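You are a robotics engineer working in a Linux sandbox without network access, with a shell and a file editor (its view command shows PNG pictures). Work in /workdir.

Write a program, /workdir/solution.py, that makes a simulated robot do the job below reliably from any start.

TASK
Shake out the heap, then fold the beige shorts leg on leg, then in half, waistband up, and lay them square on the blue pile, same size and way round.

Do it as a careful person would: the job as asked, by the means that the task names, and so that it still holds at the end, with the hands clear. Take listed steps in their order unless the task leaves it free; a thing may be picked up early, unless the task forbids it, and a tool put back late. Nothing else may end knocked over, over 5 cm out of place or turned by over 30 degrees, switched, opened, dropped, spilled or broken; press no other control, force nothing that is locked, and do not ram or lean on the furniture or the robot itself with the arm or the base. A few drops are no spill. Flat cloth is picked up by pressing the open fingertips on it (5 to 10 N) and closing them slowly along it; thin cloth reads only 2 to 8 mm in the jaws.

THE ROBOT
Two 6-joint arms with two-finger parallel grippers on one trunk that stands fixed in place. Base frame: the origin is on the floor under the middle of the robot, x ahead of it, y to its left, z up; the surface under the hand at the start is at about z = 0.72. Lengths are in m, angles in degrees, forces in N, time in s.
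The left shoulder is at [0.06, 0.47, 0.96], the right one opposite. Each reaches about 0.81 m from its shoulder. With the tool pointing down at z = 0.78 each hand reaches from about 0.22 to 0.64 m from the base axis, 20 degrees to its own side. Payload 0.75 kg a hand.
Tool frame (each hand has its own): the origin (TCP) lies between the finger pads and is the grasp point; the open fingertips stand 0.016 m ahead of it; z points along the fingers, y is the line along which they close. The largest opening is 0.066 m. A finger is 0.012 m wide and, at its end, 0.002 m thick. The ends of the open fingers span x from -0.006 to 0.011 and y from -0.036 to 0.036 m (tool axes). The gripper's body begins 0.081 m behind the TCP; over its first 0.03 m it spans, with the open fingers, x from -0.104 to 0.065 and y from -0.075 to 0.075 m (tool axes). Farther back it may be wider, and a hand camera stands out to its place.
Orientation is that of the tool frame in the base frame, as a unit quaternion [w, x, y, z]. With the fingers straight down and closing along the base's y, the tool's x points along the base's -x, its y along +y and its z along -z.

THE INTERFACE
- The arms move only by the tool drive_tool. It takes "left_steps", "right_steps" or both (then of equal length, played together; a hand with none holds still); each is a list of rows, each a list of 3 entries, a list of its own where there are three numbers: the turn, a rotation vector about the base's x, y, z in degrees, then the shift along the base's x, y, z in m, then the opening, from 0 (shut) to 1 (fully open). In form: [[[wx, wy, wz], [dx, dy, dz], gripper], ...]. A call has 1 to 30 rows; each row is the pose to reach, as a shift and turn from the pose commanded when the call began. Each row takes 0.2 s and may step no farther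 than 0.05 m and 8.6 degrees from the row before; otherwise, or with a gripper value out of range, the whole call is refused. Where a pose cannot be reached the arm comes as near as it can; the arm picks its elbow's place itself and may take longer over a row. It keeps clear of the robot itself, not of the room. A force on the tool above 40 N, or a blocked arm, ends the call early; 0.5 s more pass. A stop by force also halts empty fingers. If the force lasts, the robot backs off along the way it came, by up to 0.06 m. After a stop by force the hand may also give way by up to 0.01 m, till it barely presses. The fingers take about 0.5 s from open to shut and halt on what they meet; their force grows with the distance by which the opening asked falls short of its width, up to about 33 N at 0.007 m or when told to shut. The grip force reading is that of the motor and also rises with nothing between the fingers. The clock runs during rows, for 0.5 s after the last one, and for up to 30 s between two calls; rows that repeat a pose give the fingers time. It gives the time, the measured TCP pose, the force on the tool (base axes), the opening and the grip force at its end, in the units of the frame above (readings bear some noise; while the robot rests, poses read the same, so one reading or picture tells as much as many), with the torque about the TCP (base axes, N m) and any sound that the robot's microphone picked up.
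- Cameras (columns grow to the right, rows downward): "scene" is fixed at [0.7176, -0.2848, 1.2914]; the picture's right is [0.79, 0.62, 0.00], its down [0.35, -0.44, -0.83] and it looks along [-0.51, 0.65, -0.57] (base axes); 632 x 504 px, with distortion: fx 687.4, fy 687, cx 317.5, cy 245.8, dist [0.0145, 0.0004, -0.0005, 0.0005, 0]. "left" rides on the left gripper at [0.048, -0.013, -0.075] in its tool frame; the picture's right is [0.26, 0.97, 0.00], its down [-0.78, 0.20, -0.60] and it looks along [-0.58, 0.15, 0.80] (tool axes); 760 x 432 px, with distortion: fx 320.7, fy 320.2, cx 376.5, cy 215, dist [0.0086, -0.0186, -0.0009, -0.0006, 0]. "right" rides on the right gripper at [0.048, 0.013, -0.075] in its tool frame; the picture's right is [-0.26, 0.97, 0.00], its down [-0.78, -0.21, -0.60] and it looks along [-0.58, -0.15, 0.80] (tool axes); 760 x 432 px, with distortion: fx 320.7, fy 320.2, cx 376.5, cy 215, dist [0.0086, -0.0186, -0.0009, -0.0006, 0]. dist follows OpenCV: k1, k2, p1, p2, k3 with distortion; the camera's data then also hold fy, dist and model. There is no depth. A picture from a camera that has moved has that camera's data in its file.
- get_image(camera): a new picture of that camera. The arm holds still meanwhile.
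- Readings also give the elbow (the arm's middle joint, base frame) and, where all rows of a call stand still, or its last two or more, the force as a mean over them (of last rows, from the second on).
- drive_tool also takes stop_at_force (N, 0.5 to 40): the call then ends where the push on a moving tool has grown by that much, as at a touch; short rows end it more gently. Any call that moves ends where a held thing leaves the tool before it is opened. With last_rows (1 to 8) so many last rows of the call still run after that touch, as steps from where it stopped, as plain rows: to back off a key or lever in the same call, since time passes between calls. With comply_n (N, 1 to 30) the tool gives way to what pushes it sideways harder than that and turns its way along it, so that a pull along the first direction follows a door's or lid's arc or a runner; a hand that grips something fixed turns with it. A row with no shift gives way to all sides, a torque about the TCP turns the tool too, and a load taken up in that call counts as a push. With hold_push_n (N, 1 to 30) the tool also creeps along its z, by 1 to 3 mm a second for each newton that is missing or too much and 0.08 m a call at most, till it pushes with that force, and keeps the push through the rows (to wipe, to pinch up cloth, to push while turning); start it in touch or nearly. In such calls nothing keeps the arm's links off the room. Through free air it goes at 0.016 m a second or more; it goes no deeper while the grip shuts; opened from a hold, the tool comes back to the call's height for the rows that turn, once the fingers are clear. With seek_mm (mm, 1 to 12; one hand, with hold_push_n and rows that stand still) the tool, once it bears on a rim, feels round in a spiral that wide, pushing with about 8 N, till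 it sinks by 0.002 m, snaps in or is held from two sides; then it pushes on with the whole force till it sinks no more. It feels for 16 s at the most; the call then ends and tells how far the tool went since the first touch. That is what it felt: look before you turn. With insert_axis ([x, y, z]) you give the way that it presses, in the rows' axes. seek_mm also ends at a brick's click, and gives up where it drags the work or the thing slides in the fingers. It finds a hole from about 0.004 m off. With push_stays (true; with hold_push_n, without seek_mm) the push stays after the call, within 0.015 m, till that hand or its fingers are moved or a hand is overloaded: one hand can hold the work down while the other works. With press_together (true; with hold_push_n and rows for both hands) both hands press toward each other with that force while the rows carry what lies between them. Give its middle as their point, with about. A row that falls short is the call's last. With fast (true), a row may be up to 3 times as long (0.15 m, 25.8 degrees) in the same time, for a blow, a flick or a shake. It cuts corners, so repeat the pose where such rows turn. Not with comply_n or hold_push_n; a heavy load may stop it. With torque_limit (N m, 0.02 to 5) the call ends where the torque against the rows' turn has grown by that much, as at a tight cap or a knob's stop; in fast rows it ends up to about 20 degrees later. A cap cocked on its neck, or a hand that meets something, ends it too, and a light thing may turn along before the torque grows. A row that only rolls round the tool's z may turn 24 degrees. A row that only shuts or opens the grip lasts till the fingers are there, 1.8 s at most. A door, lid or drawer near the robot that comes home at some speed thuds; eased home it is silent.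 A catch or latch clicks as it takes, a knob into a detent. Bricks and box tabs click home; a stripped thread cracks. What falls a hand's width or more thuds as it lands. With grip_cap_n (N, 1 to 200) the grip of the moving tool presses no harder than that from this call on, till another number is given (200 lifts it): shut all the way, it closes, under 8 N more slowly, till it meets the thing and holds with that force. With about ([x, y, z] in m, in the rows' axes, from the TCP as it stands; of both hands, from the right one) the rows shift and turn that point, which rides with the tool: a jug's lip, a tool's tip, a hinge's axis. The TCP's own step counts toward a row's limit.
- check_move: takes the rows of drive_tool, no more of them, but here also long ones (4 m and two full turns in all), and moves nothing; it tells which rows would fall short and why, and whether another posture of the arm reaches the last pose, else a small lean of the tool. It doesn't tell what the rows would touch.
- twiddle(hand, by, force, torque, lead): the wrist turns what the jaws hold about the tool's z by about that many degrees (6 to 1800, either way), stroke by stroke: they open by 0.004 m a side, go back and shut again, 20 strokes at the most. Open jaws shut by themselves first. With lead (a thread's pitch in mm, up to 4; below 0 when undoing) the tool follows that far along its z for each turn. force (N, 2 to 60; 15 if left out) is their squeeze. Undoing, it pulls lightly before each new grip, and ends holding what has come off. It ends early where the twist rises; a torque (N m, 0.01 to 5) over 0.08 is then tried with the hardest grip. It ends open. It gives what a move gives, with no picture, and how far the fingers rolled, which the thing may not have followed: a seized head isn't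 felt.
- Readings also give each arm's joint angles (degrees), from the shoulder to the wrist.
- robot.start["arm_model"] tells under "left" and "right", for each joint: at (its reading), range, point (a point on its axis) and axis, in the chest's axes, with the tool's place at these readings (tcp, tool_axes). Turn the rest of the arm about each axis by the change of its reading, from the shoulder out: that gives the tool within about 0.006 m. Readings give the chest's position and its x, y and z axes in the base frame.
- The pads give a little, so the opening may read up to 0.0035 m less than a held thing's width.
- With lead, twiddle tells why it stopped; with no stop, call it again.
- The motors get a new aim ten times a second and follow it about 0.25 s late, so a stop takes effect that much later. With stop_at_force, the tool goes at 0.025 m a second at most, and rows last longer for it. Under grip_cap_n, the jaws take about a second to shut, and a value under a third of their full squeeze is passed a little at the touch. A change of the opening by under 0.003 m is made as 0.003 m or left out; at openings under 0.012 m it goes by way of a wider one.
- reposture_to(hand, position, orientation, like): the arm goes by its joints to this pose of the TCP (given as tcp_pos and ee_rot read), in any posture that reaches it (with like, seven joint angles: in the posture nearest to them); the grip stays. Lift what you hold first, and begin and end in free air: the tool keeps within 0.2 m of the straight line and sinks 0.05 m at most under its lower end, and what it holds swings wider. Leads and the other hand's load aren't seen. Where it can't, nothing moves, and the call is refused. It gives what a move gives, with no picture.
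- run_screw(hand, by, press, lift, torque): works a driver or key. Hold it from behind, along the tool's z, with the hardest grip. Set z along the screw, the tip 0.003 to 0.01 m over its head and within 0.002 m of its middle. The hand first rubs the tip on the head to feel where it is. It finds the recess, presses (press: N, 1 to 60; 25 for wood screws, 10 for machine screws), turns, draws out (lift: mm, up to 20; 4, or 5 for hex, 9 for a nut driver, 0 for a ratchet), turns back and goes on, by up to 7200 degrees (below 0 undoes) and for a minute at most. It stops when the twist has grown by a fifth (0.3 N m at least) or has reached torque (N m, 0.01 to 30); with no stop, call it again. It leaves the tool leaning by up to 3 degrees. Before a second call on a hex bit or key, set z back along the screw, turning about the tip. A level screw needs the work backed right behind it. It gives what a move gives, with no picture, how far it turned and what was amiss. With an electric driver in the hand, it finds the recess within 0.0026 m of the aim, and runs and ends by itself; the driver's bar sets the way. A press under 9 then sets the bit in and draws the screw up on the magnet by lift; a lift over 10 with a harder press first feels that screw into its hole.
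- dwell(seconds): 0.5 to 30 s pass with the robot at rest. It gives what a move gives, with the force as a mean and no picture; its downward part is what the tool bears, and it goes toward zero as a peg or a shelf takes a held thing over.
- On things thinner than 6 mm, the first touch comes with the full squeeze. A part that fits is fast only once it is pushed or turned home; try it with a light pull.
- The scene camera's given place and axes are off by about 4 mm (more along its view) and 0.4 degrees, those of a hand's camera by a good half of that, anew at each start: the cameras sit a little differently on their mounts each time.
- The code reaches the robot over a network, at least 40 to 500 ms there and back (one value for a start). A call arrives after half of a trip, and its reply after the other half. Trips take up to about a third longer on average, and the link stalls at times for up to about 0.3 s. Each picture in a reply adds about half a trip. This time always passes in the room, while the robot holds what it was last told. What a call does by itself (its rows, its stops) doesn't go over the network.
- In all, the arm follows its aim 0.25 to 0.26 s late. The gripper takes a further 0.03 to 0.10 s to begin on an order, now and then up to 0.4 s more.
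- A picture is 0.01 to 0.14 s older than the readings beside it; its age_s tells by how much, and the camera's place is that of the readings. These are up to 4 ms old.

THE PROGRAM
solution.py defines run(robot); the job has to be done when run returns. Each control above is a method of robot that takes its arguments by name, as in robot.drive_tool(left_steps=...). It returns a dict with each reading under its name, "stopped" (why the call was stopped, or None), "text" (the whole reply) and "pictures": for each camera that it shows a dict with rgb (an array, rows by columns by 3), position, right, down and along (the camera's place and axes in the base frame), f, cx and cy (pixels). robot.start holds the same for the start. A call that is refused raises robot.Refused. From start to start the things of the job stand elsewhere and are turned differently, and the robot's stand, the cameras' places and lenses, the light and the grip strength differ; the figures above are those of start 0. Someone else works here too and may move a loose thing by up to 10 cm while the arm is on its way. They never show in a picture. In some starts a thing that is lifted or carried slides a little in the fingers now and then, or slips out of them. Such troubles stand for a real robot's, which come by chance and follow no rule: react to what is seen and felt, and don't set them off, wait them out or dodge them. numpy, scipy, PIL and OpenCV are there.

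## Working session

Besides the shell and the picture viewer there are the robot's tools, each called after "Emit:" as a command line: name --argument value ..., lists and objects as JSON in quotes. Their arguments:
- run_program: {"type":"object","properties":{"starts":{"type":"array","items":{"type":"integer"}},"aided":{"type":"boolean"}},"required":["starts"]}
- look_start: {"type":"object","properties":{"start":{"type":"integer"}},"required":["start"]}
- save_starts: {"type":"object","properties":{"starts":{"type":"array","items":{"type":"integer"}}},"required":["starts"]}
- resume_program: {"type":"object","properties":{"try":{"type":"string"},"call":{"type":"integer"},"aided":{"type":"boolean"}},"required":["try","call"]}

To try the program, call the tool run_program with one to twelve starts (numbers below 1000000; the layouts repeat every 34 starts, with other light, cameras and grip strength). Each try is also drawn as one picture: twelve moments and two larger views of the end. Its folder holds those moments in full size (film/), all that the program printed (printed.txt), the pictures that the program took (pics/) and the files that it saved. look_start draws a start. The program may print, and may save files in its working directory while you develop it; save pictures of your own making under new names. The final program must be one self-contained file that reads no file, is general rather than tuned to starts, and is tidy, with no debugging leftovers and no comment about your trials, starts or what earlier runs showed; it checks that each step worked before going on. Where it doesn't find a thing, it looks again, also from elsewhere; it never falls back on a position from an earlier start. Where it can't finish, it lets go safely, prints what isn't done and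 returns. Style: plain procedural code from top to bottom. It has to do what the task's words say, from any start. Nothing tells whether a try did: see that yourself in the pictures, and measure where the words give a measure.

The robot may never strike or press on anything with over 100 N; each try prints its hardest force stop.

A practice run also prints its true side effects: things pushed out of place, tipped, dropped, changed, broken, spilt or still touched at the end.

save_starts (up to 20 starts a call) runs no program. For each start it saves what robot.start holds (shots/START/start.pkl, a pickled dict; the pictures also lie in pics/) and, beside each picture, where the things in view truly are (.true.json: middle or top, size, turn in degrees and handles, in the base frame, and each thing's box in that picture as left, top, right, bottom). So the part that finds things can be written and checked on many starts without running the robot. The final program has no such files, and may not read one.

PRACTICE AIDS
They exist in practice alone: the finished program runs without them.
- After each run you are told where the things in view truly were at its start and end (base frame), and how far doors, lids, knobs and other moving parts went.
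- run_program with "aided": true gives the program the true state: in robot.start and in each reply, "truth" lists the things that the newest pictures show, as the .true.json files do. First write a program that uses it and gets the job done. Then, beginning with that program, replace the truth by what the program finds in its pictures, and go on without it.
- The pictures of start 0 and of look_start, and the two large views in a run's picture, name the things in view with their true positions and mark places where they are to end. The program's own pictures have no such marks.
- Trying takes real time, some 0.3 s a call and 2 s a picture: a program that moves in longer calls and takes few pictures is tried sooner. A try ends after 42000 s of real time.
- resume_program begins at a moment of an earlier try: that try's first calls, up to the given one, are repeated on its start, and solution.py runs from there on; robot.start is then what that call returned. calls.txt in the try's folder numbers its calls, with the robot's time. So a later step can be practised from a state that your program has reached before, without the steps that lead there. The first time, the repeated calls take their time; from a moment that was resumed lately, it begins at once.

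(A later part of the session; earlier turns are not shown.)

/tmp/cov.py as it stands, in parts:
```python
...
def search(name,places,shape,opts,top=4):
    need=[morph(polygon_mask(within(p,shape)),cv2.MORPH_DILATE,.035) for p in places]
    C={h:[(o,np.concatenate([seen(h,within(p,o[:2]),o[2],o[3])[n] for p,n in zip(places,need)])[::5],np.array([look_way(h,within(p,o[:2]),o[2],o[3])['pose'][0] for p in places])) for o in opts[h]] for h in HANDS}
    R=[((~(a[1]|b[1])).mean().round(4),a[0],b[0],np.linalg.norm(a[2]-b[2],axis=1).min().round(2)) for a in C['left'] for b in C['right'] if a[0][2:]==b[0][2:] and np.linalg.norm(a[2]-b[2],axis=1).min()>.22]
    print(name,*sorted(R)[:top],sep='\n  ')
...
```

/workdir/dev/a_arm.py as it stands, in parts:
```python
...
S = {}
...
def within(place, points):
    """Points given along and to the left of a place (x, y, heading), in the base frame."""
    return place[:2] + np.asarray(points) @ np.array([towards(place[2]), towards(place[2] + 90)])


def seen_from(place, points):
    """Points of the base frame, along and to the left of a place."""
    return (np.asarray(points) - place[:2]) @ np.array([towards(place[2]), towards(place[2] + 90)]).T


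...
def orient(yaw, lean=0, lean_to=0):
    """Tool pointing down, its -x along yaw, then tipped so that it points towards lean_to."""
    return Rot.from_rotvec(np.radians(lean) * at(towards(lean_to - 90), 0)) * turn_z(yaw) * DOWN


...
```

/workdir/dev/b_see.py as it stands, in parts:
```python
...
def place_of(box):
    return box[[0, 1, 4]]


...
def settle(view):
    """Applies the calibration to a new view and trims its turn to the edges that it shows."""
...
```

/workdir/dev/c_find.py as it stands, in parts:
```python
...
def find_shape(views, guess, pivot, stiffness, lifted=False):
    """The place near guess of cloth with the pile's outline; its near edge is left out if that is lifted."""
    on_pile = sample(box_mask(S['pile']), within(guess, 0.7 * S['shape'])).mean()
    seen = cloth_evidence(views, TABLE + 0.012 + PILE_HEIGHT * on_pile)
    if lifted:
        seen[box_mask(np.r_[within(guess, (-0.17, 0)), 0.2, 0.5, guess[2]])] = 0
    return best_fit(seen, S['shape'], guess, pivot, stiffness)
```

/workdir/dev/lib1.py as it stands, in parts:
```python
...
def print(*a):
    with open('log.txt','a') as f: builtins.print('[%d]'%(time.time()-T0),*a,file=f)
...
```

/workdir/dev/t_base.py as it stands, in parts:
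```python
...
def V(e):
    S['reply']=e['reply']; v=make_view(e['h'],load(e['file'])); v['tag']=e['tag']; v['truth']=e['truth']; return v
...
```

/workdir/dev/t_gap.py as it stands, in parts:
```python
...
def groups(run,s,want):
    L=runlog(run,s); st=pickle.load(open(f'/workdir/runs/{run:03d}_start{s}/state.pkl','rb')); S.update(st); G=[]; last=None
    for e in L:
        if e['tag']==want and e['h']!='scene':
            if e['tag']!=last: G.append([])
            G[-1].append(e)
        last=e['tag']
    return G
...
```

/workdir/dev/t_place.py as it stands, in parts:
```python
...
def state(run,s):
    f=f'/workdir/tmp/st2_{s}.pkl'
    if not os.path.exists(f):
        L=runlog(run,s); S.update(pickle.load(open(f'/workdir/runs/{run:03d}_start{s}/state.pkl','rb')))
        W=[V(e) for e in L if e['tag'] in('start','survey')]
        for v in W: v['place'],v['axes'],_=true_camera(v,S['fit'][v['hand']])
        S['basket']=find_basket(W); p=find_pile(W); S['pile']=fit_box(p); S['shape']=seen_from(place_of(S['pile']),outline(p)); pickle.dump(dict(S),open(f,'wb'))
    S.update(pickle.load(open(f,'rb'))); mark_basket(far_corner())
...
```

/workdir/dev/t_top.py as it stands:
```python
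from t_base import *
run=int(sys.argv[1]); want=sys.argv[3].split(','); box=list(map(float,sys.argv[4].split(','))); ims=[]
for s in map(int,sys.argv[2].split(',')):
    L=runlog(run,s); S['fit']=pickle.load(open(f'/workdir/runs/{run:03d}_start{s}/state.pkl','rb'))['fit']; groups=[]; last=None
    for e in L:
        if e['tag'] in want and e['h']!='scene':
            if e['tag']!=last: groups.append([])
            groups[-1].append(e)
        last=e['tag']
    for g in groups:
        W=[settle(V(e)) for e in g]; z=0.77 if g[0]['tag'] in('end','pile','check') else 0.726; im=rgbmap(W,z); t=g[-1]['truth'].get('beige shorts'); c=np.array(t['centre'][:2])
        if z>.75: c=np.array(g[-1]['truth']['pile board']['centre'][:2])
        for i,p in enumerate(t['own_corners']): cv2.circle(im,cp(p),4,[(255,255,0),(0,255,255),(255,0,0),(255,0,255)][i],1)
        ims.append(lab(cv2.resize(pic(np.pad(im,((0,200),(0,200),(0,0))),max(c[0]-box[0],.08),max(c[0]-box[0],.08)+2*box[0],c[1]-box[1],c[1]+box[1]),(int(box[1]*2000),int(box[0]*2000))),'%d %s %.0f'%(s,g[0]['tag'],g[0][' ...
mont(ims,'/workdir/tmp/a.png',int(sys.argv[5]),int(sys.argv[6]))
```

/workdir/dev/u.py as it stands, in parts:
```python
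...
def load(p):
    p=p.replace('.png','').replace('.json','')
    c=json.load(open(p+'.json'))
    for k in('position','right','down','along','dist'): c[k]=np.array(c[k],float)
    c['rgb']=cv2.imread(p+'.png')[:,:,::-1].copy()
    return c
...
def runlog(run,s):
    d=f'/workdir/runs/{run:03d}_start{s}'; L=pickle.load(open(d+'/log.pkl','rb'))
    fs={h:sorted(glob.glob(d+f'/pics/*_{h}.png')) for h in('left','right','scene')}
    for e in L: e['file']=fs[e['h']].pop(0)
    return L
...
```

View /workdir/tmp/a.png

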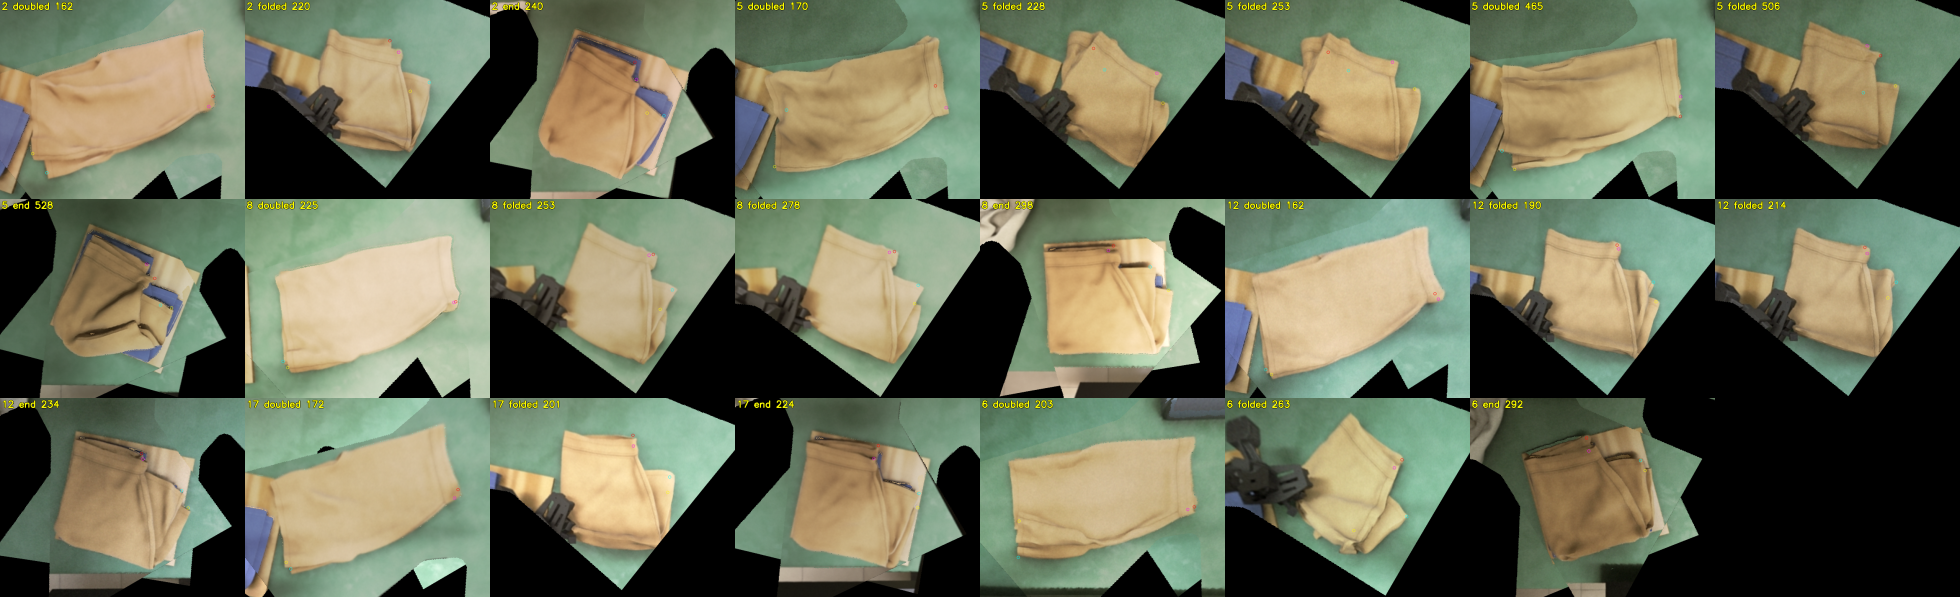

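```bash
cd /workdir/dev; cat > t_wdata.py <<'EOF'
from t_base import *
import re
def kab(A,B):
    a,b=A-A.mean(0),B-B.mean(0); t=np.degrees(np.arctan2((a[:,0]*b[:,1]-a[:,1]*b[:,0]).sum(),(a*b).sum())); return np.r_[B.mean(0)-within(np.r_[0,0,t],A.mean(0)),t]
def pts(e):
    t=e['truth']['beige shorts']; return np.array(t['own_corners']+[t['neck']]*2)[:,:2]
out=[]
for d in sorted(sum((glob.glob('/workdir/runs/%s_start*'%r) for r in sys.argv[1].split(',')),[])):
    s=int(d.split('start')[1]); L=runlog(int(d.split('/')[-1][:3]),s); st=pickle.load(open(d+'/state.pkl','rb')); S.update(st); txt=open(d+'/log.txt').read()
    js=[i for i,e in enumerate(L) if e['tag']=='end' and L[i-1]['tag']=='carry']
    for j in js:
        fi=[i for i in range(j) if L[i]['tag']=='folded'][-1]; f=L[fi]; C=L[fi+1:j]
        if any(e['tag']!='carry' for e in C): continue
        T=[[eval(y) for y in x[1:]] for x in re.findall(r'\|([\d.]+)\] towed \S+ aim (\[.*?\]) hand (\[.*?\]) seen (\[.*?\])',txt) if f['t']<float(x[0])<L[j]['t']]
        F,G=[(eval(x[1]),eval(x[2])) for x in re.findall(r'\|([\d.]+)\] folded (\[.*?\]) grip (\[.*?\])',txt) if abs(float(x[0])-f['t'])<1][0]
        W=[settle(V(e)) for e in L[j:j+2]]; end=find_shape(W,place_of(S['pile']),S['pile'][:2],.3); A=seen_from(end,pts(L[j+1]))
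        out.append(dict(s=s,pile=S['pile'].copy(),end=end,F=np.array(F),G=np.array(G),true=[kab(A,pts(e)) for e in [f]+C],T=T))
        o=out[-1]; print(s,'pile',o['pile'][[0,1,4]].round(2),'grip',(o['G']*1000).round(),'F',o['F'].round(2),'end',((end-place_of(S['pile']))*[1000,1000,1]).round())
        print('    aim/true/seen',' | '.join('%3.0f %3.0f %3.0f'%(t[0][2],p[2],t[2][2]) for t,p in zip([[F,0,F]]+T,o['true'])))
pickle.dump(out,open('/workdir/tmp/wdata2.pkl','wb'))
EOF
timeout 550 python3 t_wdata.py 028,029
```

```text
204 pile [ 0.41  0.54 14.04] grip [-109.  111.] F [  0.48   0.18 -44.  ] end [ 2. -4.  2.]
    aim/true/seen -44 -47 -44 | -53 -56 -55 | -31 -28 -29 |  -8  -2  -4 |  13  14  13 |  18  17  16 |  16  16  16
205 pile [ 0.41  0.53 -2.05] grip [-109.  107.] F [  0.47   0.14 -32.  ] end [-2. -2.  0.]
    aim/true/seen -32 -33 -32 | -51 -57 -56 | -39 -39 -40 | -21 -21 -23 |  -8  -8 -10 |  -2  -3  -4 |  -2  -2  -4
206 pile [  0.45   0.39 -19.29] grip [-107.  104.] F [  0.44   0.01 -24.  ] end [-6. -6.  1.]
    aim/true/seen -24 -23 -24 | -57 -62 -64 | -53 -51 -56 | -41 -38 -44 | -30 -27 -31 | -20 -20 -23 | -19 -18 -22
206 pile [  0.45   0.39 -19.29] grip [-111.   97.] F [  0.45   0.05 -27.  ] end [-8. -4.  0.]
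    aim/true/seen -27 -31 -27 | -62 -69 -69 | -58 -59 -59 | -41 -42 -41 | -25 -26 -26 | -19 -21 -21 | -19 -19 -21
207 pile [ 0.46  0.43 14.04] grip [-99. 106.] F [  0.51   0.08 -13.  ] end [ 6. -4.  2.]
    aim/true/seen -13 -17 -13 | -58 -59 -57 | -37 -33 -33 | -10  -6  -7 |  12  14  14 |  20  19  18 |  16  16  16
211 pile [0.39 0.61 9.56] grip [-112.   97.] F [  0.47   0.22 -42.  ] end [-2. -8. -1.]
    aim/true/seen -42 -50 -42 | -56 -67 -62 | -38 -40 -37 | -15 -19 -18 |  -0  -1  -1 |   9   7   7 |  10   8   6
217 pile [ 0.49  0.54 -1.43] grip [-100.  108.] F [  0.47   0.18 -47.  ] end [2. 0. 0.]
    aim/true/seen -47 -47 -47 | -64 -66 -66 | -43 -43 -45 | -25 -22 -26 | -10  -8 -10 |  -1  -2  -3 |  -0  -1  -2
221 pile [  0.39   0.4  -12.34] grip [-87.  93.] F [ 0.47  0.05 -1.  ] end [-16.   0.  -5.]
    aim/true/seen  -1  -3  -1 | -30 -47 -46 | -46 -49 -50 | -36 -41 -41 | -27 -32 -31 | -18 -22 -20 | -13 -17 -12
221 pile [  0.39   0.4  -12.34] grip [-101.   95.] F [  0.47   0.03 -10.  ] end [-8. -4.  0.]
    aim/true/seen -10 -13 -10 | -42 -53 -51 | -45 -47 -48 | -33 -34 -35 | -22 -23 -25 | -15 -17 -19 | -13 -12 -12
224 pile [0.43 0.58 3.22] grip [-100.  103.] F [  0.48   0.21 -40.  ] end [-4. -6. -1.]
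    aim/true/seen -40 -41 -40 | -53 -60 -60 | -39 -41 -42 | -22 -22 -25 |  -9  -9 -11 |   1  -1  -1 |   3   2   0
226 pile [ 0.44  0.41 12.2 ] grip [-82.  88.] F [  0.49   0.09 -11.  ] end [-4. -6. -2.]
    aim/true/seen -11 -11 -11 | -57 -61 -60 | -39 -38 -40 | -18 -18 -22 |  -4  -2   1 |  15   8  13 |  14   9  12
233 pile [ 0.45  0.63 19.06] grip [-82. 102.] F [  0.47   0.25 -41.  ] end [-10.  -8.  -5.]
    aim/true/seen -41 -43 -41 | -57 -61 -60 | -31 -33 -37 | -16 -13 -14 |   6   3   9 |  22  13  19 |  21  14  20
12 pile [  0.4    0.42 -10.89] grip [-104.  102.] F [  0.47   0.05 -14.  ] end [-4. -4. -2.]
    aim/true/seen -14 -17 -14 | -41 -51 -48 | -40 -43 -44 | -31 -32 -35 | -24 -25 -28 | -16 -17 -17 | -12 -13 -12
17 pile [  0.38   0.39 -11.92] grip [-98.  98.] F [ 0.47  0.04 -8.  ] end [-6. -4.  0.]
    aim/true/seen  -8  -9  -8 | -36 -42 -42 | -38 -36 -39 | -27 -26 -29 | -19 -20 -24 | -17 -16 -19 | -13 -12 -12
2 pile [  0.44   0.39 -19.15] grip [-88.  80.] F [  0.46   0.06 -12.  ] end [-26.  14.  -8.]
    aim/true/seen -12 -15 -12 | -50 -62 -61 | -54 -61 -61 | -48 -55 -59 | -40 -43 -43 | -29 -34 -32 | -24 -28 -29
5 pile [  0.44   0.37 -22.33] grip [-98.  69.] F [  0.44   0.04 -20.  ] end [-14.   4.  -3.]
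    aim/true/seen -20 -23 -20 | -65 -73 -75 | -65 -64 -66 | -47 -47 -58 | -43 -39 -45 | -31 -33 -36 | -26 -26 -30
6 pile [ 0.41  0.63 12.31] grip [-96.  79.] F [  0.48   0.25 -48.  ] end [ 4. -4.  1.]
    aim/true/seen -48 -59 -48 | -60 -67 -61 | -38 -34 -32 |  -7  -4  -5 |  14  14   8 |   8  10   1 |  10  13   8
8 pile [0.39 0.53 2.22] grip [-101.  111.] F [  0.48   0.14 -23.  ] end [ 0.  0. -1.]
    aim/true/seen -23 -23 -23 | -39 -47 -47 | -33 -31 -35 | -19 -16 -22 | -10  -9 -16 |  -4  -3  -4 |   2   1   1
```

```bash
cd /workdir/runs; grep -v "TRUTH\|track\| low \| press " 029_start5/log.txt | awk -F'[|\\]]' '$2>118 && $2<256' | cut -c1-170; echo;  grep -v "TRUTH\|track\| low \| press " 029_start5/log.txt | awk -F'[|\\]]' '$2>464 && $2<507' | cut -c1-170
```

```text
[644|120.1] flat [0.26, 0.21] [0.303, -0.165] 0.378 0.965
[644|120.1] centre [0.294, 0.024] 0.454
[684|130.4] shut right [0.335, 0.03, 0.737] err [1, 2, -1] r [-0.6, -0.6, 0.4] Fz 5.0 w 6.7 g 12.1
[703|132.5] lift right [0.331, 0.022, 0.76] err [-3, -7, -22] r [1.9, 1.0, 0.2] Fz -5.8 w 6.1 g 13.5
[717|134.5] pull right [0.199, 0.011, 0.847] err [9, -1, -17] r [1.6, 0.4, 0.8] Fz -4.4 w 5.9 g 14.2
[727|136.1] inseams [0.607, -0.012] 0.132 [0.625, -0.01] [0.566, -0.016] 0.0 hem [-0.027, -0.071]
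[727|136.1] no tool {'left': array([ 0.566, -0.016])}
[735|137.3] pull right [0.175, 0.011, 0.881] err [5, 1, -16] r [1.4, -0.0, 0.5] Fz -4.6 w 6.1 g 14.2
[745|138.5] inseams [0.565, -0.019] 0.165 [0.583, -0.017] [0.526, -0.024] 0.0 hem [-0.035, -0.074]
[803|147.8] shut left [0.513, -0.028, 0.741] err [4, -11, 0] r [1.4, -1.7, -0.3] Fz 0.1 w 8.4 g 14.6
[825|149.9] lift left [0.507, -0.018, 0.758] err [-3, 0, -27] r [-0.2, 1.0, 0.4] Fz -9.2 w 6.5 g 17.7
[878|155.5] shake left [0.31, 0.135, 1.177] err [5, -9, -5] r [0.3, -2.1, -0.1] Fz -18.1 w 6.1 g 16.9
[878|155.5] shake right [0.395, -0.234, 1.177] err [0, 9, -5] r [-1.5, -0.8, -0.9] Fz -15.3 w 5.5 g 13.2
[880|155.5] hung left [0.31, 0.135, 1.177] err [5, -9, -5] r [0.3, -2.1, -0.1] Fz -18.1 w 6.1 g 16.9
[880|155.5] hung right [0.395, -0.234, 1.177] err [0, 9, -5] r [-1.5, -0.8, -0.9] Fz -15.3 w 5.5 g 13.2
[880|155.5] span 0.396 0.378
[913|159.4] laid left [0.495, 0.176, 0.757] err [-5, -12, -3] r [0.0, -1.5, 0.3] Fz 5.3 w 6.1 g 17.0
[913|159.4] laid right [0.581, -0.193, 0.756] err [-8, 6, -4] r [-1.9, -0.8, -0.1] Fz 2.0 w 5.5 g 13.2
[913|159.4] place [0.58, 0.04, 103.0]
[937|165.7] pile [0.004, 0.002, -1.0] 0.99
[940|169.8] along [0.014, -0.006, 0.0]
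[940|169.8] doubled [0.576, 0.035, 101.892] [[-0.017, -0.002], [0.017, 0.256]] true [[0.219, 0.232], [0.159, 0.094], [-0.235, 0.112], [-0.251, 0.174], [-0.252, 0.001]]
[940|169.8] misfit 0.028
[940|169.8] bites [([0.539, 0.01], (-36, 24)), ([0.367, 0.009], (12, 36))]
[1009|181.7] STOPPED stopped in row 5 (right hand): the held thing left the tool; the commanded pose is now the measured one  [5, 6]
[1037|184.2] shut left [0.536, 0.014, 0.746] err [2, -3, 2] r [0.0, -0.8, -0.1] Fz -1.9 w 8.4 g 21.8
[1037|184.2] shut right [0.359, 0.004, 0.739] err [4, 1, -1] r [0.0, -0.1, -0.1] Fz 0.0 w 3.8 g 22.4
[1055|185.8] lift left [0.531, 0.018, 0.77] err [-3, 1, -17] r [-0.1, 1.4, 0.2] Fz -8.2 w 8.8 g 14.0
[1055|185.8] lift right [0.356, 0.002, 0.773] err [0, -1, -10] r [0.3, 0.4, -0.1] Fz -9.3 w 4.0 g 13.7
[1164|197.9] shut right [0.37, 0.012, 0.739] err [2, 6, -1] r [-1.2, -1.1, -0.1] Fz 2.6 w 5.3 g 15.3
[1181|199.5] lift right [0.368, 0.005, 0.764] err [0, 0, -20] r [0.1, 0.3, -0.5] Fz -9.5 w 4.4 g 11.2
[1309|211.2] shut right [0.384, 0.008, 0.739] err [5, 1, -1] r [-0.4, -0.7, -0.5] Fz 4.3 w 7.8 g 20.7
[1328|212.8] lift right [0.379, 0.005, 0.764] err [1, -3, -20] r [0.3, 0.6, -0.7] Fz -10.0 w 8.2 g 14.3
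[1383|218.6] shake left [0.56, 0.082, 1.178] err [3, -10, 1] r [-1.7, -0.8, 0.3] Fz -16.2 w 7.8 g 11.4
[1383|218.6] shake right [0.517, -0.078, 1.168] err [2, -1, -10] r [-1.7, 0.6, -0.1] Fz -14.0 w 4.2 g 12.3
[1387|218.6] hung left [0.56, 0.082, 1.178] err [3, -10, 1] r [-1.7, -0.8, 0.3] Fz -16.2 w 7.8 g 11.4
[1387|218.6] hung right [0.517, -0.078, 1.168] err [2, -1, -10] r [-1.7, 0.6, -0.1] Fz -14.0 w 4.2 g 12.3
[1387|218.6] span 0.163 0.156
[1426|222.5] over left [0.372, 0.141, 0.766] err [4, -1, 7] r [-1.0, -1.5, 0.0] Fz -6.7 w 6.9 g 11.8
[1426|222.5] over right [0.327, -0.023, 0.751] err [1, 1, -7] r [-1.0, -0.0, -0.1] Fz 1.3 w 4.2 g 12.1
[1426|222.5] place [0.385, 0.19, -15.0]
[1492|227.9] folded [0.427, 0.025, -25.0] grip [-0.096, 0.082] 0.048
[1492|227.9] SOFT 0.048
[1591|236.4] shut right [0.289, 0.008, 0.738] err [-11, 7, -1] r [-0.1, -0.5, -2.0] Fz 4.4 w 6.7 g 19.1
[1618|238.5] lift right [0.298, -0.003, 0.765] err [-2, -4, -18] r [-0.1, 1.4, 0.0] Fz -8.7 w 5.9 g 13.9
[1670|243.9] shake left [0.559, 0.088, 1.177] err [1, -9, 0] r [-1.8, -0.6, 0.3] Fz -15.9 w 6.3 g 12.7
[1670|243.9] shake right [0.516, -0.076, 1.169] err [2, 6, -10] r [-1.1, 0.2, -0.4] Fz -15.7 w 5.7 g 14.0
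[1671|243.9] hung left [0.559, 0.088, 1.177] err [1, -9, 0] r [-1.8, -0.6, 0.3] Fz -15.9 w 6.3 g 12.7
[1671|243.9] hung right [0.516, -0.076, 1.169] err [2, 6, -10] r [-1.1, 0.2, -0.4] Fz -15.7 w 5.7 g 14.0
[1671|243.9] span 0.173 0.159
[1710|247.8] over left [0.369, 0.139, 0.764] err [0, -7, 5] r [-0.9, -1.5, 0.2] Fz -4.4 w 5.9 g 12.6
[1710|247.8] over right [0.324, -0.031, 0.751] err [-1, -2, -8] r [-0.3, 0.6, -0.5] Fz -3.5 w 5.7 g 13.4
[1710|247.8] place [0.385, 0.19, -15.0]
[1769|253.0] folded [0.45, 0.029, -14.0] grip [-0.101, 0.089] 0.035

[3053|465.3] along [0.01, 0.029, 0.0]
[3053|465.3] doubled [0.581, 0.036, 101.671] [[-0.017, -0.002], [0.017, 0.26]] true [[0.205, 0.255], [0.228, 0.202], [-0.247, 0.208], [-0.258, 0.157], [-0.271, 0.029]]
[3053|465.3] misfit 0.017
[3053|465.3] bites [([0.543, 0.01], (-36, 28)), ([0.368, 0.009], (12, 36))]
[3123|476.6] shut left [0.538, 0.006, 0.743] err [2, -10, -1] r [0.6, -2.1, -0.2] Fz 2.2 w 4.0 g 22.2
[3123|476.6] shut right [0.363, 0.006, 0.74] err [7, 5, -1] r [-0.5, -0.8, -0.1] Fz 4.6 w 8.8 g 19.1
[3144|478.3] lift left [0.532, 0.015, 0.761] err [-3, -1, -27] r [0.1, 0.5, 0.4] Fz -8.1 w 4.0 g 13.2
[3144|478.3] lift right [0.358, 0.003, 0.767] err [3, 2, -18] r [0.0, 0.5, -0.4] Fz -10.0 w 9.0 g 13.7
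[3266|490.2] shut left [0.521, 0.006, 0.742] err [0, -9, -1] r [0.6, -1.5, 0.2] Fz 2.0 w 7.6 g 14.8
[3284|491.8] lift left [0.515, 0.014, 0.761] err [-6, -1, -27] r [0.1, 1.4, 0.2] Fz -9.2 w 6.9 g 13.5
[3342|497.1] shake left [0.557, 0.091, 1.162] err [-1, -2, -15] r [-1.7, -0.9, -0.0] Fz -13.5 w 6.5 g 11.9
[3342|497.1] shake right [0.522, -0.061, 1.168] err [7, 16, -10] r [-1.8, 0.3, 0.1] Fz -13.5 w 7.6 g 12.5
[3345|497.1] hung left [0.557, 0.091, 1.162] err [-1, -2, -15] r [-1.7, -0.9, -0.0] Fz -13.5 w 6.5 g 11.9
[3345|497.1] hung right [0.522, -0.061, 1.168] err [7, 16, -10] r [-1.8, 0.3, 0.1] Fz -13.5 w 7.6 g 12.5
[3345|497.1] span 0.165 0.146
[3398|501.2] over left [0.373, 0.14, 0.755] err [5, -2, -4] r [-0.2, -1.1, -0.5] Fz -2.5 w 6.5 g 14.1
[3398|501.2] over right [0.329, -0.019, 0.753] err [3, 5, -5] r [-1.6, 0.2, -0.2] Fz -3.8 w 7.6 g 12.0
[3398|501.2] place [0.385, 0.19, -15.0]
[3474|506.4] folded [0.444, 0.04, -20.0] grip [-0.098, 0.069] 0.03
```

```bash
cd /workdir/dev; cat > t_lb.py <<'EOF'
import re,glob,sys,numpy as np
rows=[]
for d in sorted(sum((glob.glob('/workdir/runs/%s_start*'%r) for r in sys.argv[1].split(',')),[])):
    txt=open(d+'/log.txt').read()
    for m in re.finditer(r'\] bites (.*)\n',txt):
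        b=eval(m.group(1)); rest=txt[m.end():]; k=re.search(r'\] (shake|PASS)',rest); seg=rest[:k.start()] if k else rest
        w={h:[(float(a),float(b_)) for a,b_ in zip(re.findall(r'shut %s .* w (\S+) g'%h,seg),re.findall(r'lift %s .* w (\S+) g'%h,seg))] for h in('left','right')}
        pr=re.search(r'press left (\[.*?\]) err (\[.*?\]).*Fz (\S+)',seg); sh=re.search(r'shut left (\[.*?\]) err (\[.*?\]).*Fz (\S+)',seg)
        f=re.search(r'\] folded \[.*?\] grip (\[.*?\]) (\S+)',rest[:(re.search(r'\] PASS',rest) or re.search(r'\Z',rest)).start()])
        if pr and sh: rows.append((b[0][1][1],b[0][1][0],d[14:].replace('_start',':'),'L',[x[1] for x in w['left']],'R',b[1][1],[x[1] for x in w['right']],'press',pr.group(2),pr.group(3),'shut',sh.group(2),sh.group(3),f.groups() if f else ''))
for r in sorted(rows): print(*r)
EOF
python3 t_lb.py 027,028,029 | sed 's/, /,/g'; timeout 300 python3 t_top.py 029 5,2,17,12 flat,gap0,gap1 0.33,0.38 7 280
```

```text
8 -35 029:6 L [3.2,5.5] R (15,32) [7.4] press [6,-3,-1] 11.8 shut [0,-11,0] 5.5 ('[-0.096,0.079]','0.028')
12 -25 027:181 L [3.8,5.5] R (17,32) [6.0] press [5,-5,2] 11.4 shut [-4,-8,0] -2.3 ('[-0.082,0.092]','0.024')
12 -14 027:195 L [5.9] R (20,36) [7.4] press [7,-4,2] 10.4 shut [4,0,0] -1.0 ('[-0.111,0.102]','0.02')
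12 -14 028:233 L [4.0,5.8] R (10,32) [7.6] press [5,-3,-1] 11.6 shut [1,-6,-1] 5.3 ('[-0.082,0.102]','0.021')
12 -4 028:205 L [6.2] R (22,36) [6.5] press [5,-3,-1] 13.4 shut [5,-6,0] 5.1 ('[-0.109,0.107]','0.028')
12 10 028:204 L [7.3] R (18,36) [7.0] press [5,-4,-1] 12.6 shut [8,-2,-1] 4.4 ('[-0.109,0.111]','0.018')
16 -30 027:194 L [5.6] R (10,36) [11.8] press [7,-3,1] 12.9 shut [5,-6,0] 5.5 
16 -20 028:224 L [5.0] R (12,36) [5.9] press [7,-2,1] 11.7 shut [1,-3,0] -3.7 ('[-0.1,0.103]','0.023')
16 -13 029:8 L [7.6] R (21,40) [6.8] press [7,-5,0] 12.6 shut [8,-6,0] 5.8 ('[-0.098,0.105]','0.034')
16 -12 027:189 L [6.2] R (12,32) [4.6,6.2] press [5,-3,-1] 13.0 shut [6,-6,-1] 3.2 ('[-0.1,0.108]','0.028')
16 -12 027:200 L [3.2,5.8] R (12,36) [7.6] press [6,-3,1] 12.2 shut [4,-9,0] 5.0 ('[-0.086,0.099]','0.014')
16 -11 027:202 L [6.6] R (23,40) [3.9,6.0] press [7,-2,-1] 12.0 shut [5,-5,-1] 3.7 ('[-0.096,0.105]','0.038')
16 -11 028:211 L [6.0] R (23,40) [8.4] press [6,-3,-1] 12.0 shut [8,-3,0] 5.1 ('[-0.112,0.097]','0.023')
16 -1 027:193 L [6.7] R (25,36) [7.2] press [5,-3,0] 11.4 shut [8,-3,0] 5.4 ('[-0.105,0.117]','0.021')
16 -1 027:198 L [7.3] R (25,40) [7.6] press [6,-3,3] 12.6 shut [6,-4,-1] 5.4 ('[-0.1,0.117]','0.02')
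20 -31 028:226 L [4.2,6.3] R (9,36) [6.0] press [5,-4,-1] 13.4 shut [5,-7,-1] 3.2 ('[-0.082,0.088]','0.018')
20 -22 028:217 L [6.1] R (20,40) [8.5] press [5,-7,3] 12.8 shut [3,-10,-1] 4.9 ('[-0.1,0.108]','0.016')
20 -18 028:207 L [5.6] R (24,40) [6.5] press [6,-4,2] 12.3 shut [0,-12,-1] 5.8 ('[-0.099,0.106]','0.017')
20 -18 029:12 L [5.7] R (14,36) [5.9] press [5,-5,-5] 12.8 shut [5,-7,-1] 3.3 ('[-0.098,0.106]','0.019')
20 -14 028:221 L [7.4] R (28,40) [6.2] press [6,-5,-1] 13.6 shut [3,-10,-1] 6.2 ('[-0.101,0.095]','0.016')
20 -10 027:188 L [4.2,9.0] R (24,40) [6.9] press [7,-3,0] 12.2 shut [2,-3,-1] 0.1 ('[-0.092,0.111]','0.017')
24 -36 029:5 L [8.8] R (12,36) [4.0,4.4,8.2] press [5,-5,0] 13.3 shut [2,-3,2] -1.9 ('[-0.096,0.082]','0.048')
24 -29 028:206 L [4.7] R (11,36) [4.2,6.5] press [7,-3,-1] 11.9 shut [8,-4,-1] 3.0 ('[-0.107,0.104]','0.02')
24 -26 028:221 L [3.5,6.9] R (14,32) [8.5] press [6,-3,-1] 13.2 shut [4,-8,-1] 3.2 ('[-0.087,0.093]','0.013')
24 -24 029:17 L [5.0] R (16,36) [6.0] press [6,-5,1] 13.3 shut [1,-13,-1] 2.7 ('[-0.098,0.098]','0.017')
28 -36 029:5 L [4.0,6.9] R (12,36) [9.0] press [6,-4,-1] 13.0 shut [2,-10,-1] 2.2 ('[-0.098,0.069]','0.03')
28 -25 028:206 L [5.5] R (15,40) [10.4,7.0] press [7,-4,-1] 13.0 shut [3,-10,-1] 3.8 ('[-0.111,0.097]','0.024')
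32 -28 029:2 L [3.5,4.6,5.7] R (12,44) [7.3] press [6,-4,-1] 13.3 shut [1,-11,-1] 2.5 ('[-0.088,0.08]','0.016')
```

View /workdir/tmp/a.png

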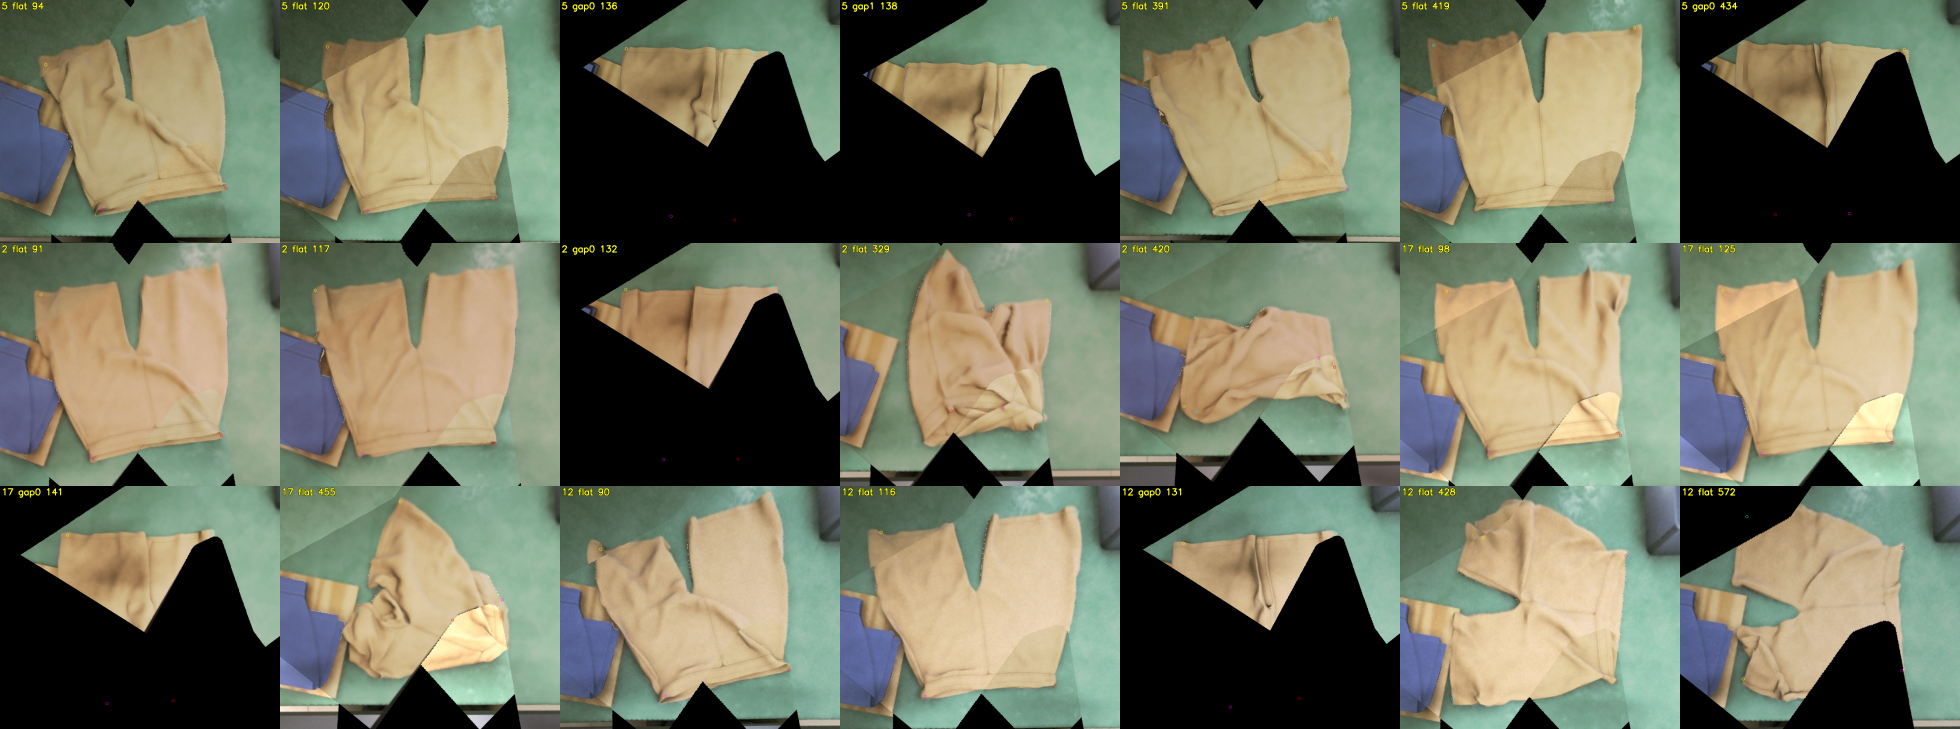

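```bash
cd /workdir/dev; cat > t_thin.py <<'EOF'
import re,glob,sys,numpy as np
rows=[]
for d in sorted(glob.glob('/workdir/runs/0[12]*_start*')):
    try: txt=open(d+'/log.txt').read()
    except: continue
    for m in re.finditer(r'\] over left .* w (\S+) g.*\n.*over right .* w (\S+) g',txt):
        rest=txt[m.end():]; t=re.search(r'TRUTH folded (\[\[.*?\]\]) neck (\[.*?\])',rest[:3000]); p=re.findall(r'TRUTH|\] doubled .* true (\[\[.*\]\])',txt[:m.start()]); p=[x for x in p if x]
        if not t: continue
        C=np.array(eval(t.group(1)))[:,:2]; P=np.array(eval(p[-1])) if p else np.zeros((4,2))
        f=re.search(r'\] folded \[.*?\] grip (\[.*?\]) ?(\S*)',rest[:3000])
        rows.append((float(m.group(1)),float(m.group(2)),d[14:].replace('_start',':'),'O',round(np.linalg.norm(P[0]-P[1])*1000),'->',round(np.linalg.norm(C[0]-C[1])*1000),'W',round(np.linalg.norm(P[2]-P[3])*1000),'->',round(np.linalg.norm(C[2]-C[3])*1000),f.groups() if f else ''))
for r in sorted(rows)[:16]: print(*r)
print(len(rows)); 
for r in sorted(rows,key=lambda r:r[1])[:10]: print(*r)
EOF
python3 t_thin.py; grep -n "BOTH_LEGS\|ridge_bite('left'\|edge_bite('left'" d_job_02*.py | cut -c1-190
```

```text
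2.1 3.4 020:5 O 27 -> 147 W 35 -> 138 
3.0 3.0 020:17 O 139 -> 253 W 58 -> 77 
3.1 6.5 019:0 O 0 -> 40 W 0 -> 21 
3.2 3.5 020:10 O 39 -> 226 W 49 -> 277 
3.2 4.9 019:14 O 0 -> 16 W 0 -> 65 
3.5 1.9 020:3 O 87 -> 263 W 8 -> 51 
3.5 3.4 020:21 O 50 -> 317 W 52 -> 273 
3.8 3.0 020:12 O 7 -> 210 W 17 -> 236 
3.8 5.2 019:1 O 0 -> 73 W 0 -> 21 
3.8 5.7 019:8 O 0 -> 144 W 0 -> 42 
4.2 4.8 019:27 O 0 -> 157 W 0 -> 45 
4.3 5.5 021:10 O 9 -> 22 W 17 -> 31 
4.4 6.2 028:206 O 111 -> 101 W 34 -> 30 ('[-0.107, 0.104]', '0.02')
4.5 3.6 020:0 O 26 -> 136 W 33 -> 168 
4.6 3.2 020:1 O 39 -> 194 W 71 -> 259 
4.7 5.7 029:17 O 20 -> 40 W 23 -> 28 ('[-0.098, 0.098]', '0.017')
78
3.5 1.9 020:3 O 87 -> 263 W 8 -> 51 
3.8 3.0 020:12 O 7 -> 210 W 17 -> 236 
3.0 3.0 020:17 O 139 -> 253 W 58 -> 77 
4.6 3.2 020:1 O 39 -> 194 W 71 -> 259 
3.5 3.4 020:21 O 50 -> 317 W 52 -> 273 
2.1 3.4 020:5 O 27 -> 147 W 35 -> 138 
8.0 3.4 020:8 O 19 -> 207 W 52 -> 212 
3.2 3.5 020:10 O 39 -> 226 W 49 -> 277 
6.4 3.5 020:14 O 23 -> 230 W 45 -> 284 
4.5 3.6 020:0 O 26 -> 136 W 33 -> 168 
d_job_020.py:481:            bites = {'left': edge_bite('left', inner, -across, [place[2] - 180], leeway=10),
d_job_020.py:545:    return edge_bite('left', edge_point(cloth, tip + 0.032 * along, outward), outward,
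d_job_021.py:486:                    for h in HANDS if S['reply'][h + '_width'] < BOTH_LEGS}
d_job_021.py:546:    return edge_bite('left', edge_point(cloth, tip + 0.032 * along, outward), outward,
d_job_022.py:484:    bite = ridge_bite('left', edge_point(cloth, within(place, (-0.09, 0.26)), across), across, place[2] - 90)
d_job_022.py:513:            thin = {h: deeper[h] for h in HANDS if not holds([h], BOTH_LEGS)}
d_job_022.py:576:    return edge_bite('left', edge_point(cloth, tip + 0.032 * along, outward), outward,
d_job_023.py:490:        inner = ridge_bite('left', ends[0], -across, place[2] - 90, MARGIN + depth / 2, [off])
d_job_023.py:515:            thin = {h: bite for h, bite in fold_bites(ends, place, depth).items() if not holds([h], BOTH_LEGS)}
d_job_023.py:520:        return holds(HANDS, BOTH_LEGS)
d_job_023.py:597:    return edge_bite('left', edge_point(cloth, tip + 0.032 * along, outward), outward,
d_job_024.py:539:        inner = ridge_bite('left', ends[0], -across, place[2] - 90, MARGIN + depth / 2, [off])
d_job_024.py:564:            thin = {h: bite for h, bite in fold_bites(ends, place, depth).items() if not holds([h], BOTH_LEGS)}
d_job_024.py:569:        return holds(HANDS, BOTH_LEGS)
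d_job_024.py:646:    return edge_bite('left', edge_point(cloth, tip + 0.032 * along, outward), outward,
d_job_025.py:541:        inner = ridge_bite('left', ends[0], -across, place[2] - 90, MARGIN + depth / 2, [off])
d_job_025.py:566:            thin = {h: bite for h, bite in fold_bites(ends, place, depth).items() if not holds([h], BOTH_LEGS)}
d_job_025.py:571:        return holds(HANDS, BOTH_LEGS)
d_job_025.py:649:    return edge_bite('left', edge_point(cloth, tip + 0.032 * along, outward), outward,
d_job_026.py:591:        inner = ridge_bite('left', ends[0], -across, place[2] - 90, MARGIN + depth / 2, [off])
d_job_026.py:617:            thin = {h: bite for h, bite in fold_bites(ends, place, depth).items() if not holds([h], BOTH_LEGS)}
d_job_026.py:622:        return holds(HANDS, BOTH_LEGS)
d_job_026.py:753:            pinch({'left': edge_bite('left', corner, -towards(place[2]), [place[2] + 90, place[2] - 90])})
d_job_027.py:593:    inners = [ridge_bite('left', ends[0], -across, yaw, MARGIN, [off]) for off in range(0, 57, 8)]
d_job_027.py:619:        if pinch_layers(bites, cloth, BOTH_LEGS) or holds(HANDS):
d_job_027.py:721:            pinch({'left': edge_bite('left', corner, -towards(place[2]), [place[2] + 90, place[2] - 90])})
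d_job_028.py:596:    inners = [ridge_bite('left', ends[0], -across, yaw, MARGIN, [off]) for off in range(0, 57, 8)]
d_job_028.py:622:        if pinch_layers(bites, cloth, BOTH_LEGS) or holds(HANDS):
d_job_028.py:737:        pinch({'left': edge_bite('left', corner, -towards(place[2]), [place[2] + 90, place[2] - 90])}, level=level)
```

```bash
cd /workdir/dev; cat > t_lb2.py <<'EOF'
from t_base import *
import re
rows=[]
for d in sorted(sum((glob.glob('/workdir/runs/%s_start*'%r) for r in sys.argv[1].split(',')),[])):
    txt=open(d+'/log.txt').read()
    for m in re.finditer(r'\] doubled (\[.*?\]) (\[\[.*?\]\]) true (\[\[.*\]\])\n.*\n.*\] bites (.*)\n',txt):
        place,ends,true,b=[eval(x) for x in m.groups()]; place=np.array(place); true=np.array(true); rest=txt[m.end():]; k=re.search(r'\] (shake|PASS)',rest); seg=rest[:k.start()] if k else rest
        tr=[np.array(eval(x))/1000 for x in re.findall(r'track (\[.*?\])',seg)]
        yaw,lean=b[0][1]; tool=orient(yaw,lean,yaw); out=[]
        for pr,sh,w0,w in zip(re.findall(r'press left (\[.*?\])',seg),re.findall(r'shut left (\[.*?\])',seg),re.findall(r'shut left .* w (\S+) g',seg),re.findall(r'lift left .* w (\S+) g',seg)):
            p=np.array(eval(pr)); F=p+tool.apply([[0,.033,.016],[0,-.033,.016]]); F=(seen_from(place,F[:,:2]-(tr[0] if tr else 0))-[0,ends[0][1]])*1000
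            q=(seen_from(place,(np.array(eval(sh))+tool.apply([0,0,.016]))[:2]-(tr[0] if tr else 0))-[0,ends[0][1]])*1000
            out.append('w %s/%s fingers %s %s shut %s'%(w0,w,F[0].round().astype(int),F[1].round().astype(int),q.round().astype(int)))
        if out: rows.append((float(re.findall(r'lift left .* w (\S+) g',seg)[0]),d[14:].replace('_start',':'),round(yaw-place[2]+90),lean,'M',(true[4]*1000).round(),'dO',((true[0]-true[1])*1000).round(),' || '.join(out)))
for r in sorted(rows,key=lambda r:r[0]): print(*r[1:])
EOF
python3 t_lb2.py 027,028,029
```

```text
027:200 -24 16 M [-269.    8.] dO [-8. -7.] w 2.9/3.2 fingers [12 17] [-48  43] shut [-22  36] || w 5.0/5.8 fingers [14 34] [-47  60] shut [-20  54]
029:6 -40 8 M [-264.   10.] dO [-10. -95.] w 3.4/3.2 fingers [ 8 18] [-42  60] shut [-24  47] || w 6.1/5.5 fingers [11 33] [-40  76] shut [-22  64]
028:221 -40 24 M [-254.   -1.] dO [ 3. -3.] w 4.4/3.5 fingers [ 9 17] [-42  59] shut [-21  43] || w 7.1/6.9 fingers [ 8 32] [-43  74] shut [-20  58]
029:2 -40 32 M [-259.    8.] dO [ 26. -57.] w 3.2/3.5 fingers [ 7 17] [-44  60] shut [-25  47] || w 4.9/4.6 fingers [ 5 29] [-45  71] shut [-24  55] || w 5.7/5.7 fingers [ 9 40] [-42  83] shut [-23  70]
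027:181 -32 12 M [-255.    3.] dO [-3. 23.] w 8.4/3.8 fingers [ 9 18] [-47  53] shut [-21  48] || w 6.5/5.5 fingers [10 33] [-46  68] shut [-24  58]
028:233 -24 12 M [-259.    8.] dO [0. 6.] w 3.6/4.0 fingers [14 18] [-46  44] shut [-19  36] || w 5.0/5.8 fingers [12 27] [-49  54] shut [-21  46]
029:5 -48 28 M [-271.   29.] dO [-23.  53.] w 4.0/4.0 fingers [ 3 17] [-41  66] shut [-23  49] || w 7.6/6.9 fingers [ 7 34] [-38  83] shut [-20  65]
027:188 -24 20 M [-245.   11.] dO [ 8. -5.] w 4.0/4.2 fingers [13 17] [-47  44] shut [-16  36] || w 8.6/9.0 fingers [12 35] [-48  62] shut [-20  52]
028:226 -40 20 M [-263.   13.] dO [-8.  6.] w 3.9/4.2 fingers [ 6 19] [-44  61] shut [-21  42] || w 6.6/6.3 fingers [ 9 30] [-41  73] shut [-23  61]
028:206 -40 24 M [-269.    8.] dO [ -17. -110.] w 4.4/4.7 fingers [ 9 16] [-42  58] shut [-18  38]
028:224 -32 16 M [-265.   12.] dO [-11. -74.] w 4.3/5.0 fingers [12 15] [-44  50] shut [-16  42]
029:17 -40 24 M [-264.    6.] dO [  7. -19.] w 5.0/5.0 fingers [ 7 17] [-44  60] shut [-26  48]
028:206 -40 28 M [-275.   24.] dO [-17.  19.] w 5.2/5.5 fingers [ 7 16] [-43  59] shut [-23  44]
027:194 -40 16 M [-263.    7.] dO [ 24. -21.] w 6.6/5.6 fingers [ 7 16] [-43  58] shut [-20  41]
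028:207 -32 20 M [-266.   10.] dO [-39. -81.] w 5.9/5.6 fingers [11 17] [-45  52] shut [-24  45]
029:12 -32 20 M [-269.   -1.] dO [-12.  16.] w 5.7/5.7 fingers [ 8 19] [-48  54] shut [-20  38]
027:195 -24 12 M [-273.   13.] dO [-13.  -4.] w 6.2/5.9 fingers [12 17] [-48  44] shut [-14  34]
028:211 -24 16 M [-265.   13.] dO [-31. -98.] w 5.7/6.0 fingers [13 17] [-47  44] shut [-18  30]
028:217 -32 20 M [-264.   10.] dO [  3. -10.] w 6.1/6.1 fingers [ 8 18] [-48  53] shut [-24  40]
027:189 -24 16 M [-276.   21.] dO [-31.  47.] w 8.1/6.2 fingers [12 19] [-48  46] shut [-21  34]
028:205 -16 12 M [-264.    1.] dO [ -4. -21.] w 7.7/6.2 fingers [14 18] [-49  36] shut [-21  30]
027:202 -24 16 M [-263.   18.] dO [ 11. 105.] w 7.2/6.6 fingers [13 16] [-47  43] shut [-19  34]
027:193 -16 16 M [-263.   14.] dO [  6. -26.] w 7.7/6.7 fingers [14 18] [-49  36] shut [-17  27]
027:198 -16 16 M [-269.   11.] dO [ 15. -21.] w 7.6/7.3 fingers [14 17] [-50  35] shut [-18  28]
028:204 -8 12 M [-273.   23.] dO [ -26. -105.] w 7.3/7.3 fingers [14 19] [-51  28] shut [-18  21]
028:221 -32 20 M [-270.   21.] dO [-9.  4.] w 7.6/7.4 fingers [10 18] [-47  52] shut [-23  41]
029:8 -24 16 M [-266.    5.] dO [-9. 18.] w 8.0/7.6 fingers [10 17] [-50  44] shut [-21  31]
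029:5 -48 24 M [-252.    1.] dO [ 60. 138.] w 8.4/8.8 fingers [ 3 18] [-41  67] shut [-16  47]
```

```bash
cd /workdir/dev; timeout 400 python3 t_top.py 028 204,207,211,224,206 flat,doubled,end 0.3,0.33 5 390
```

```text
(no output)
```

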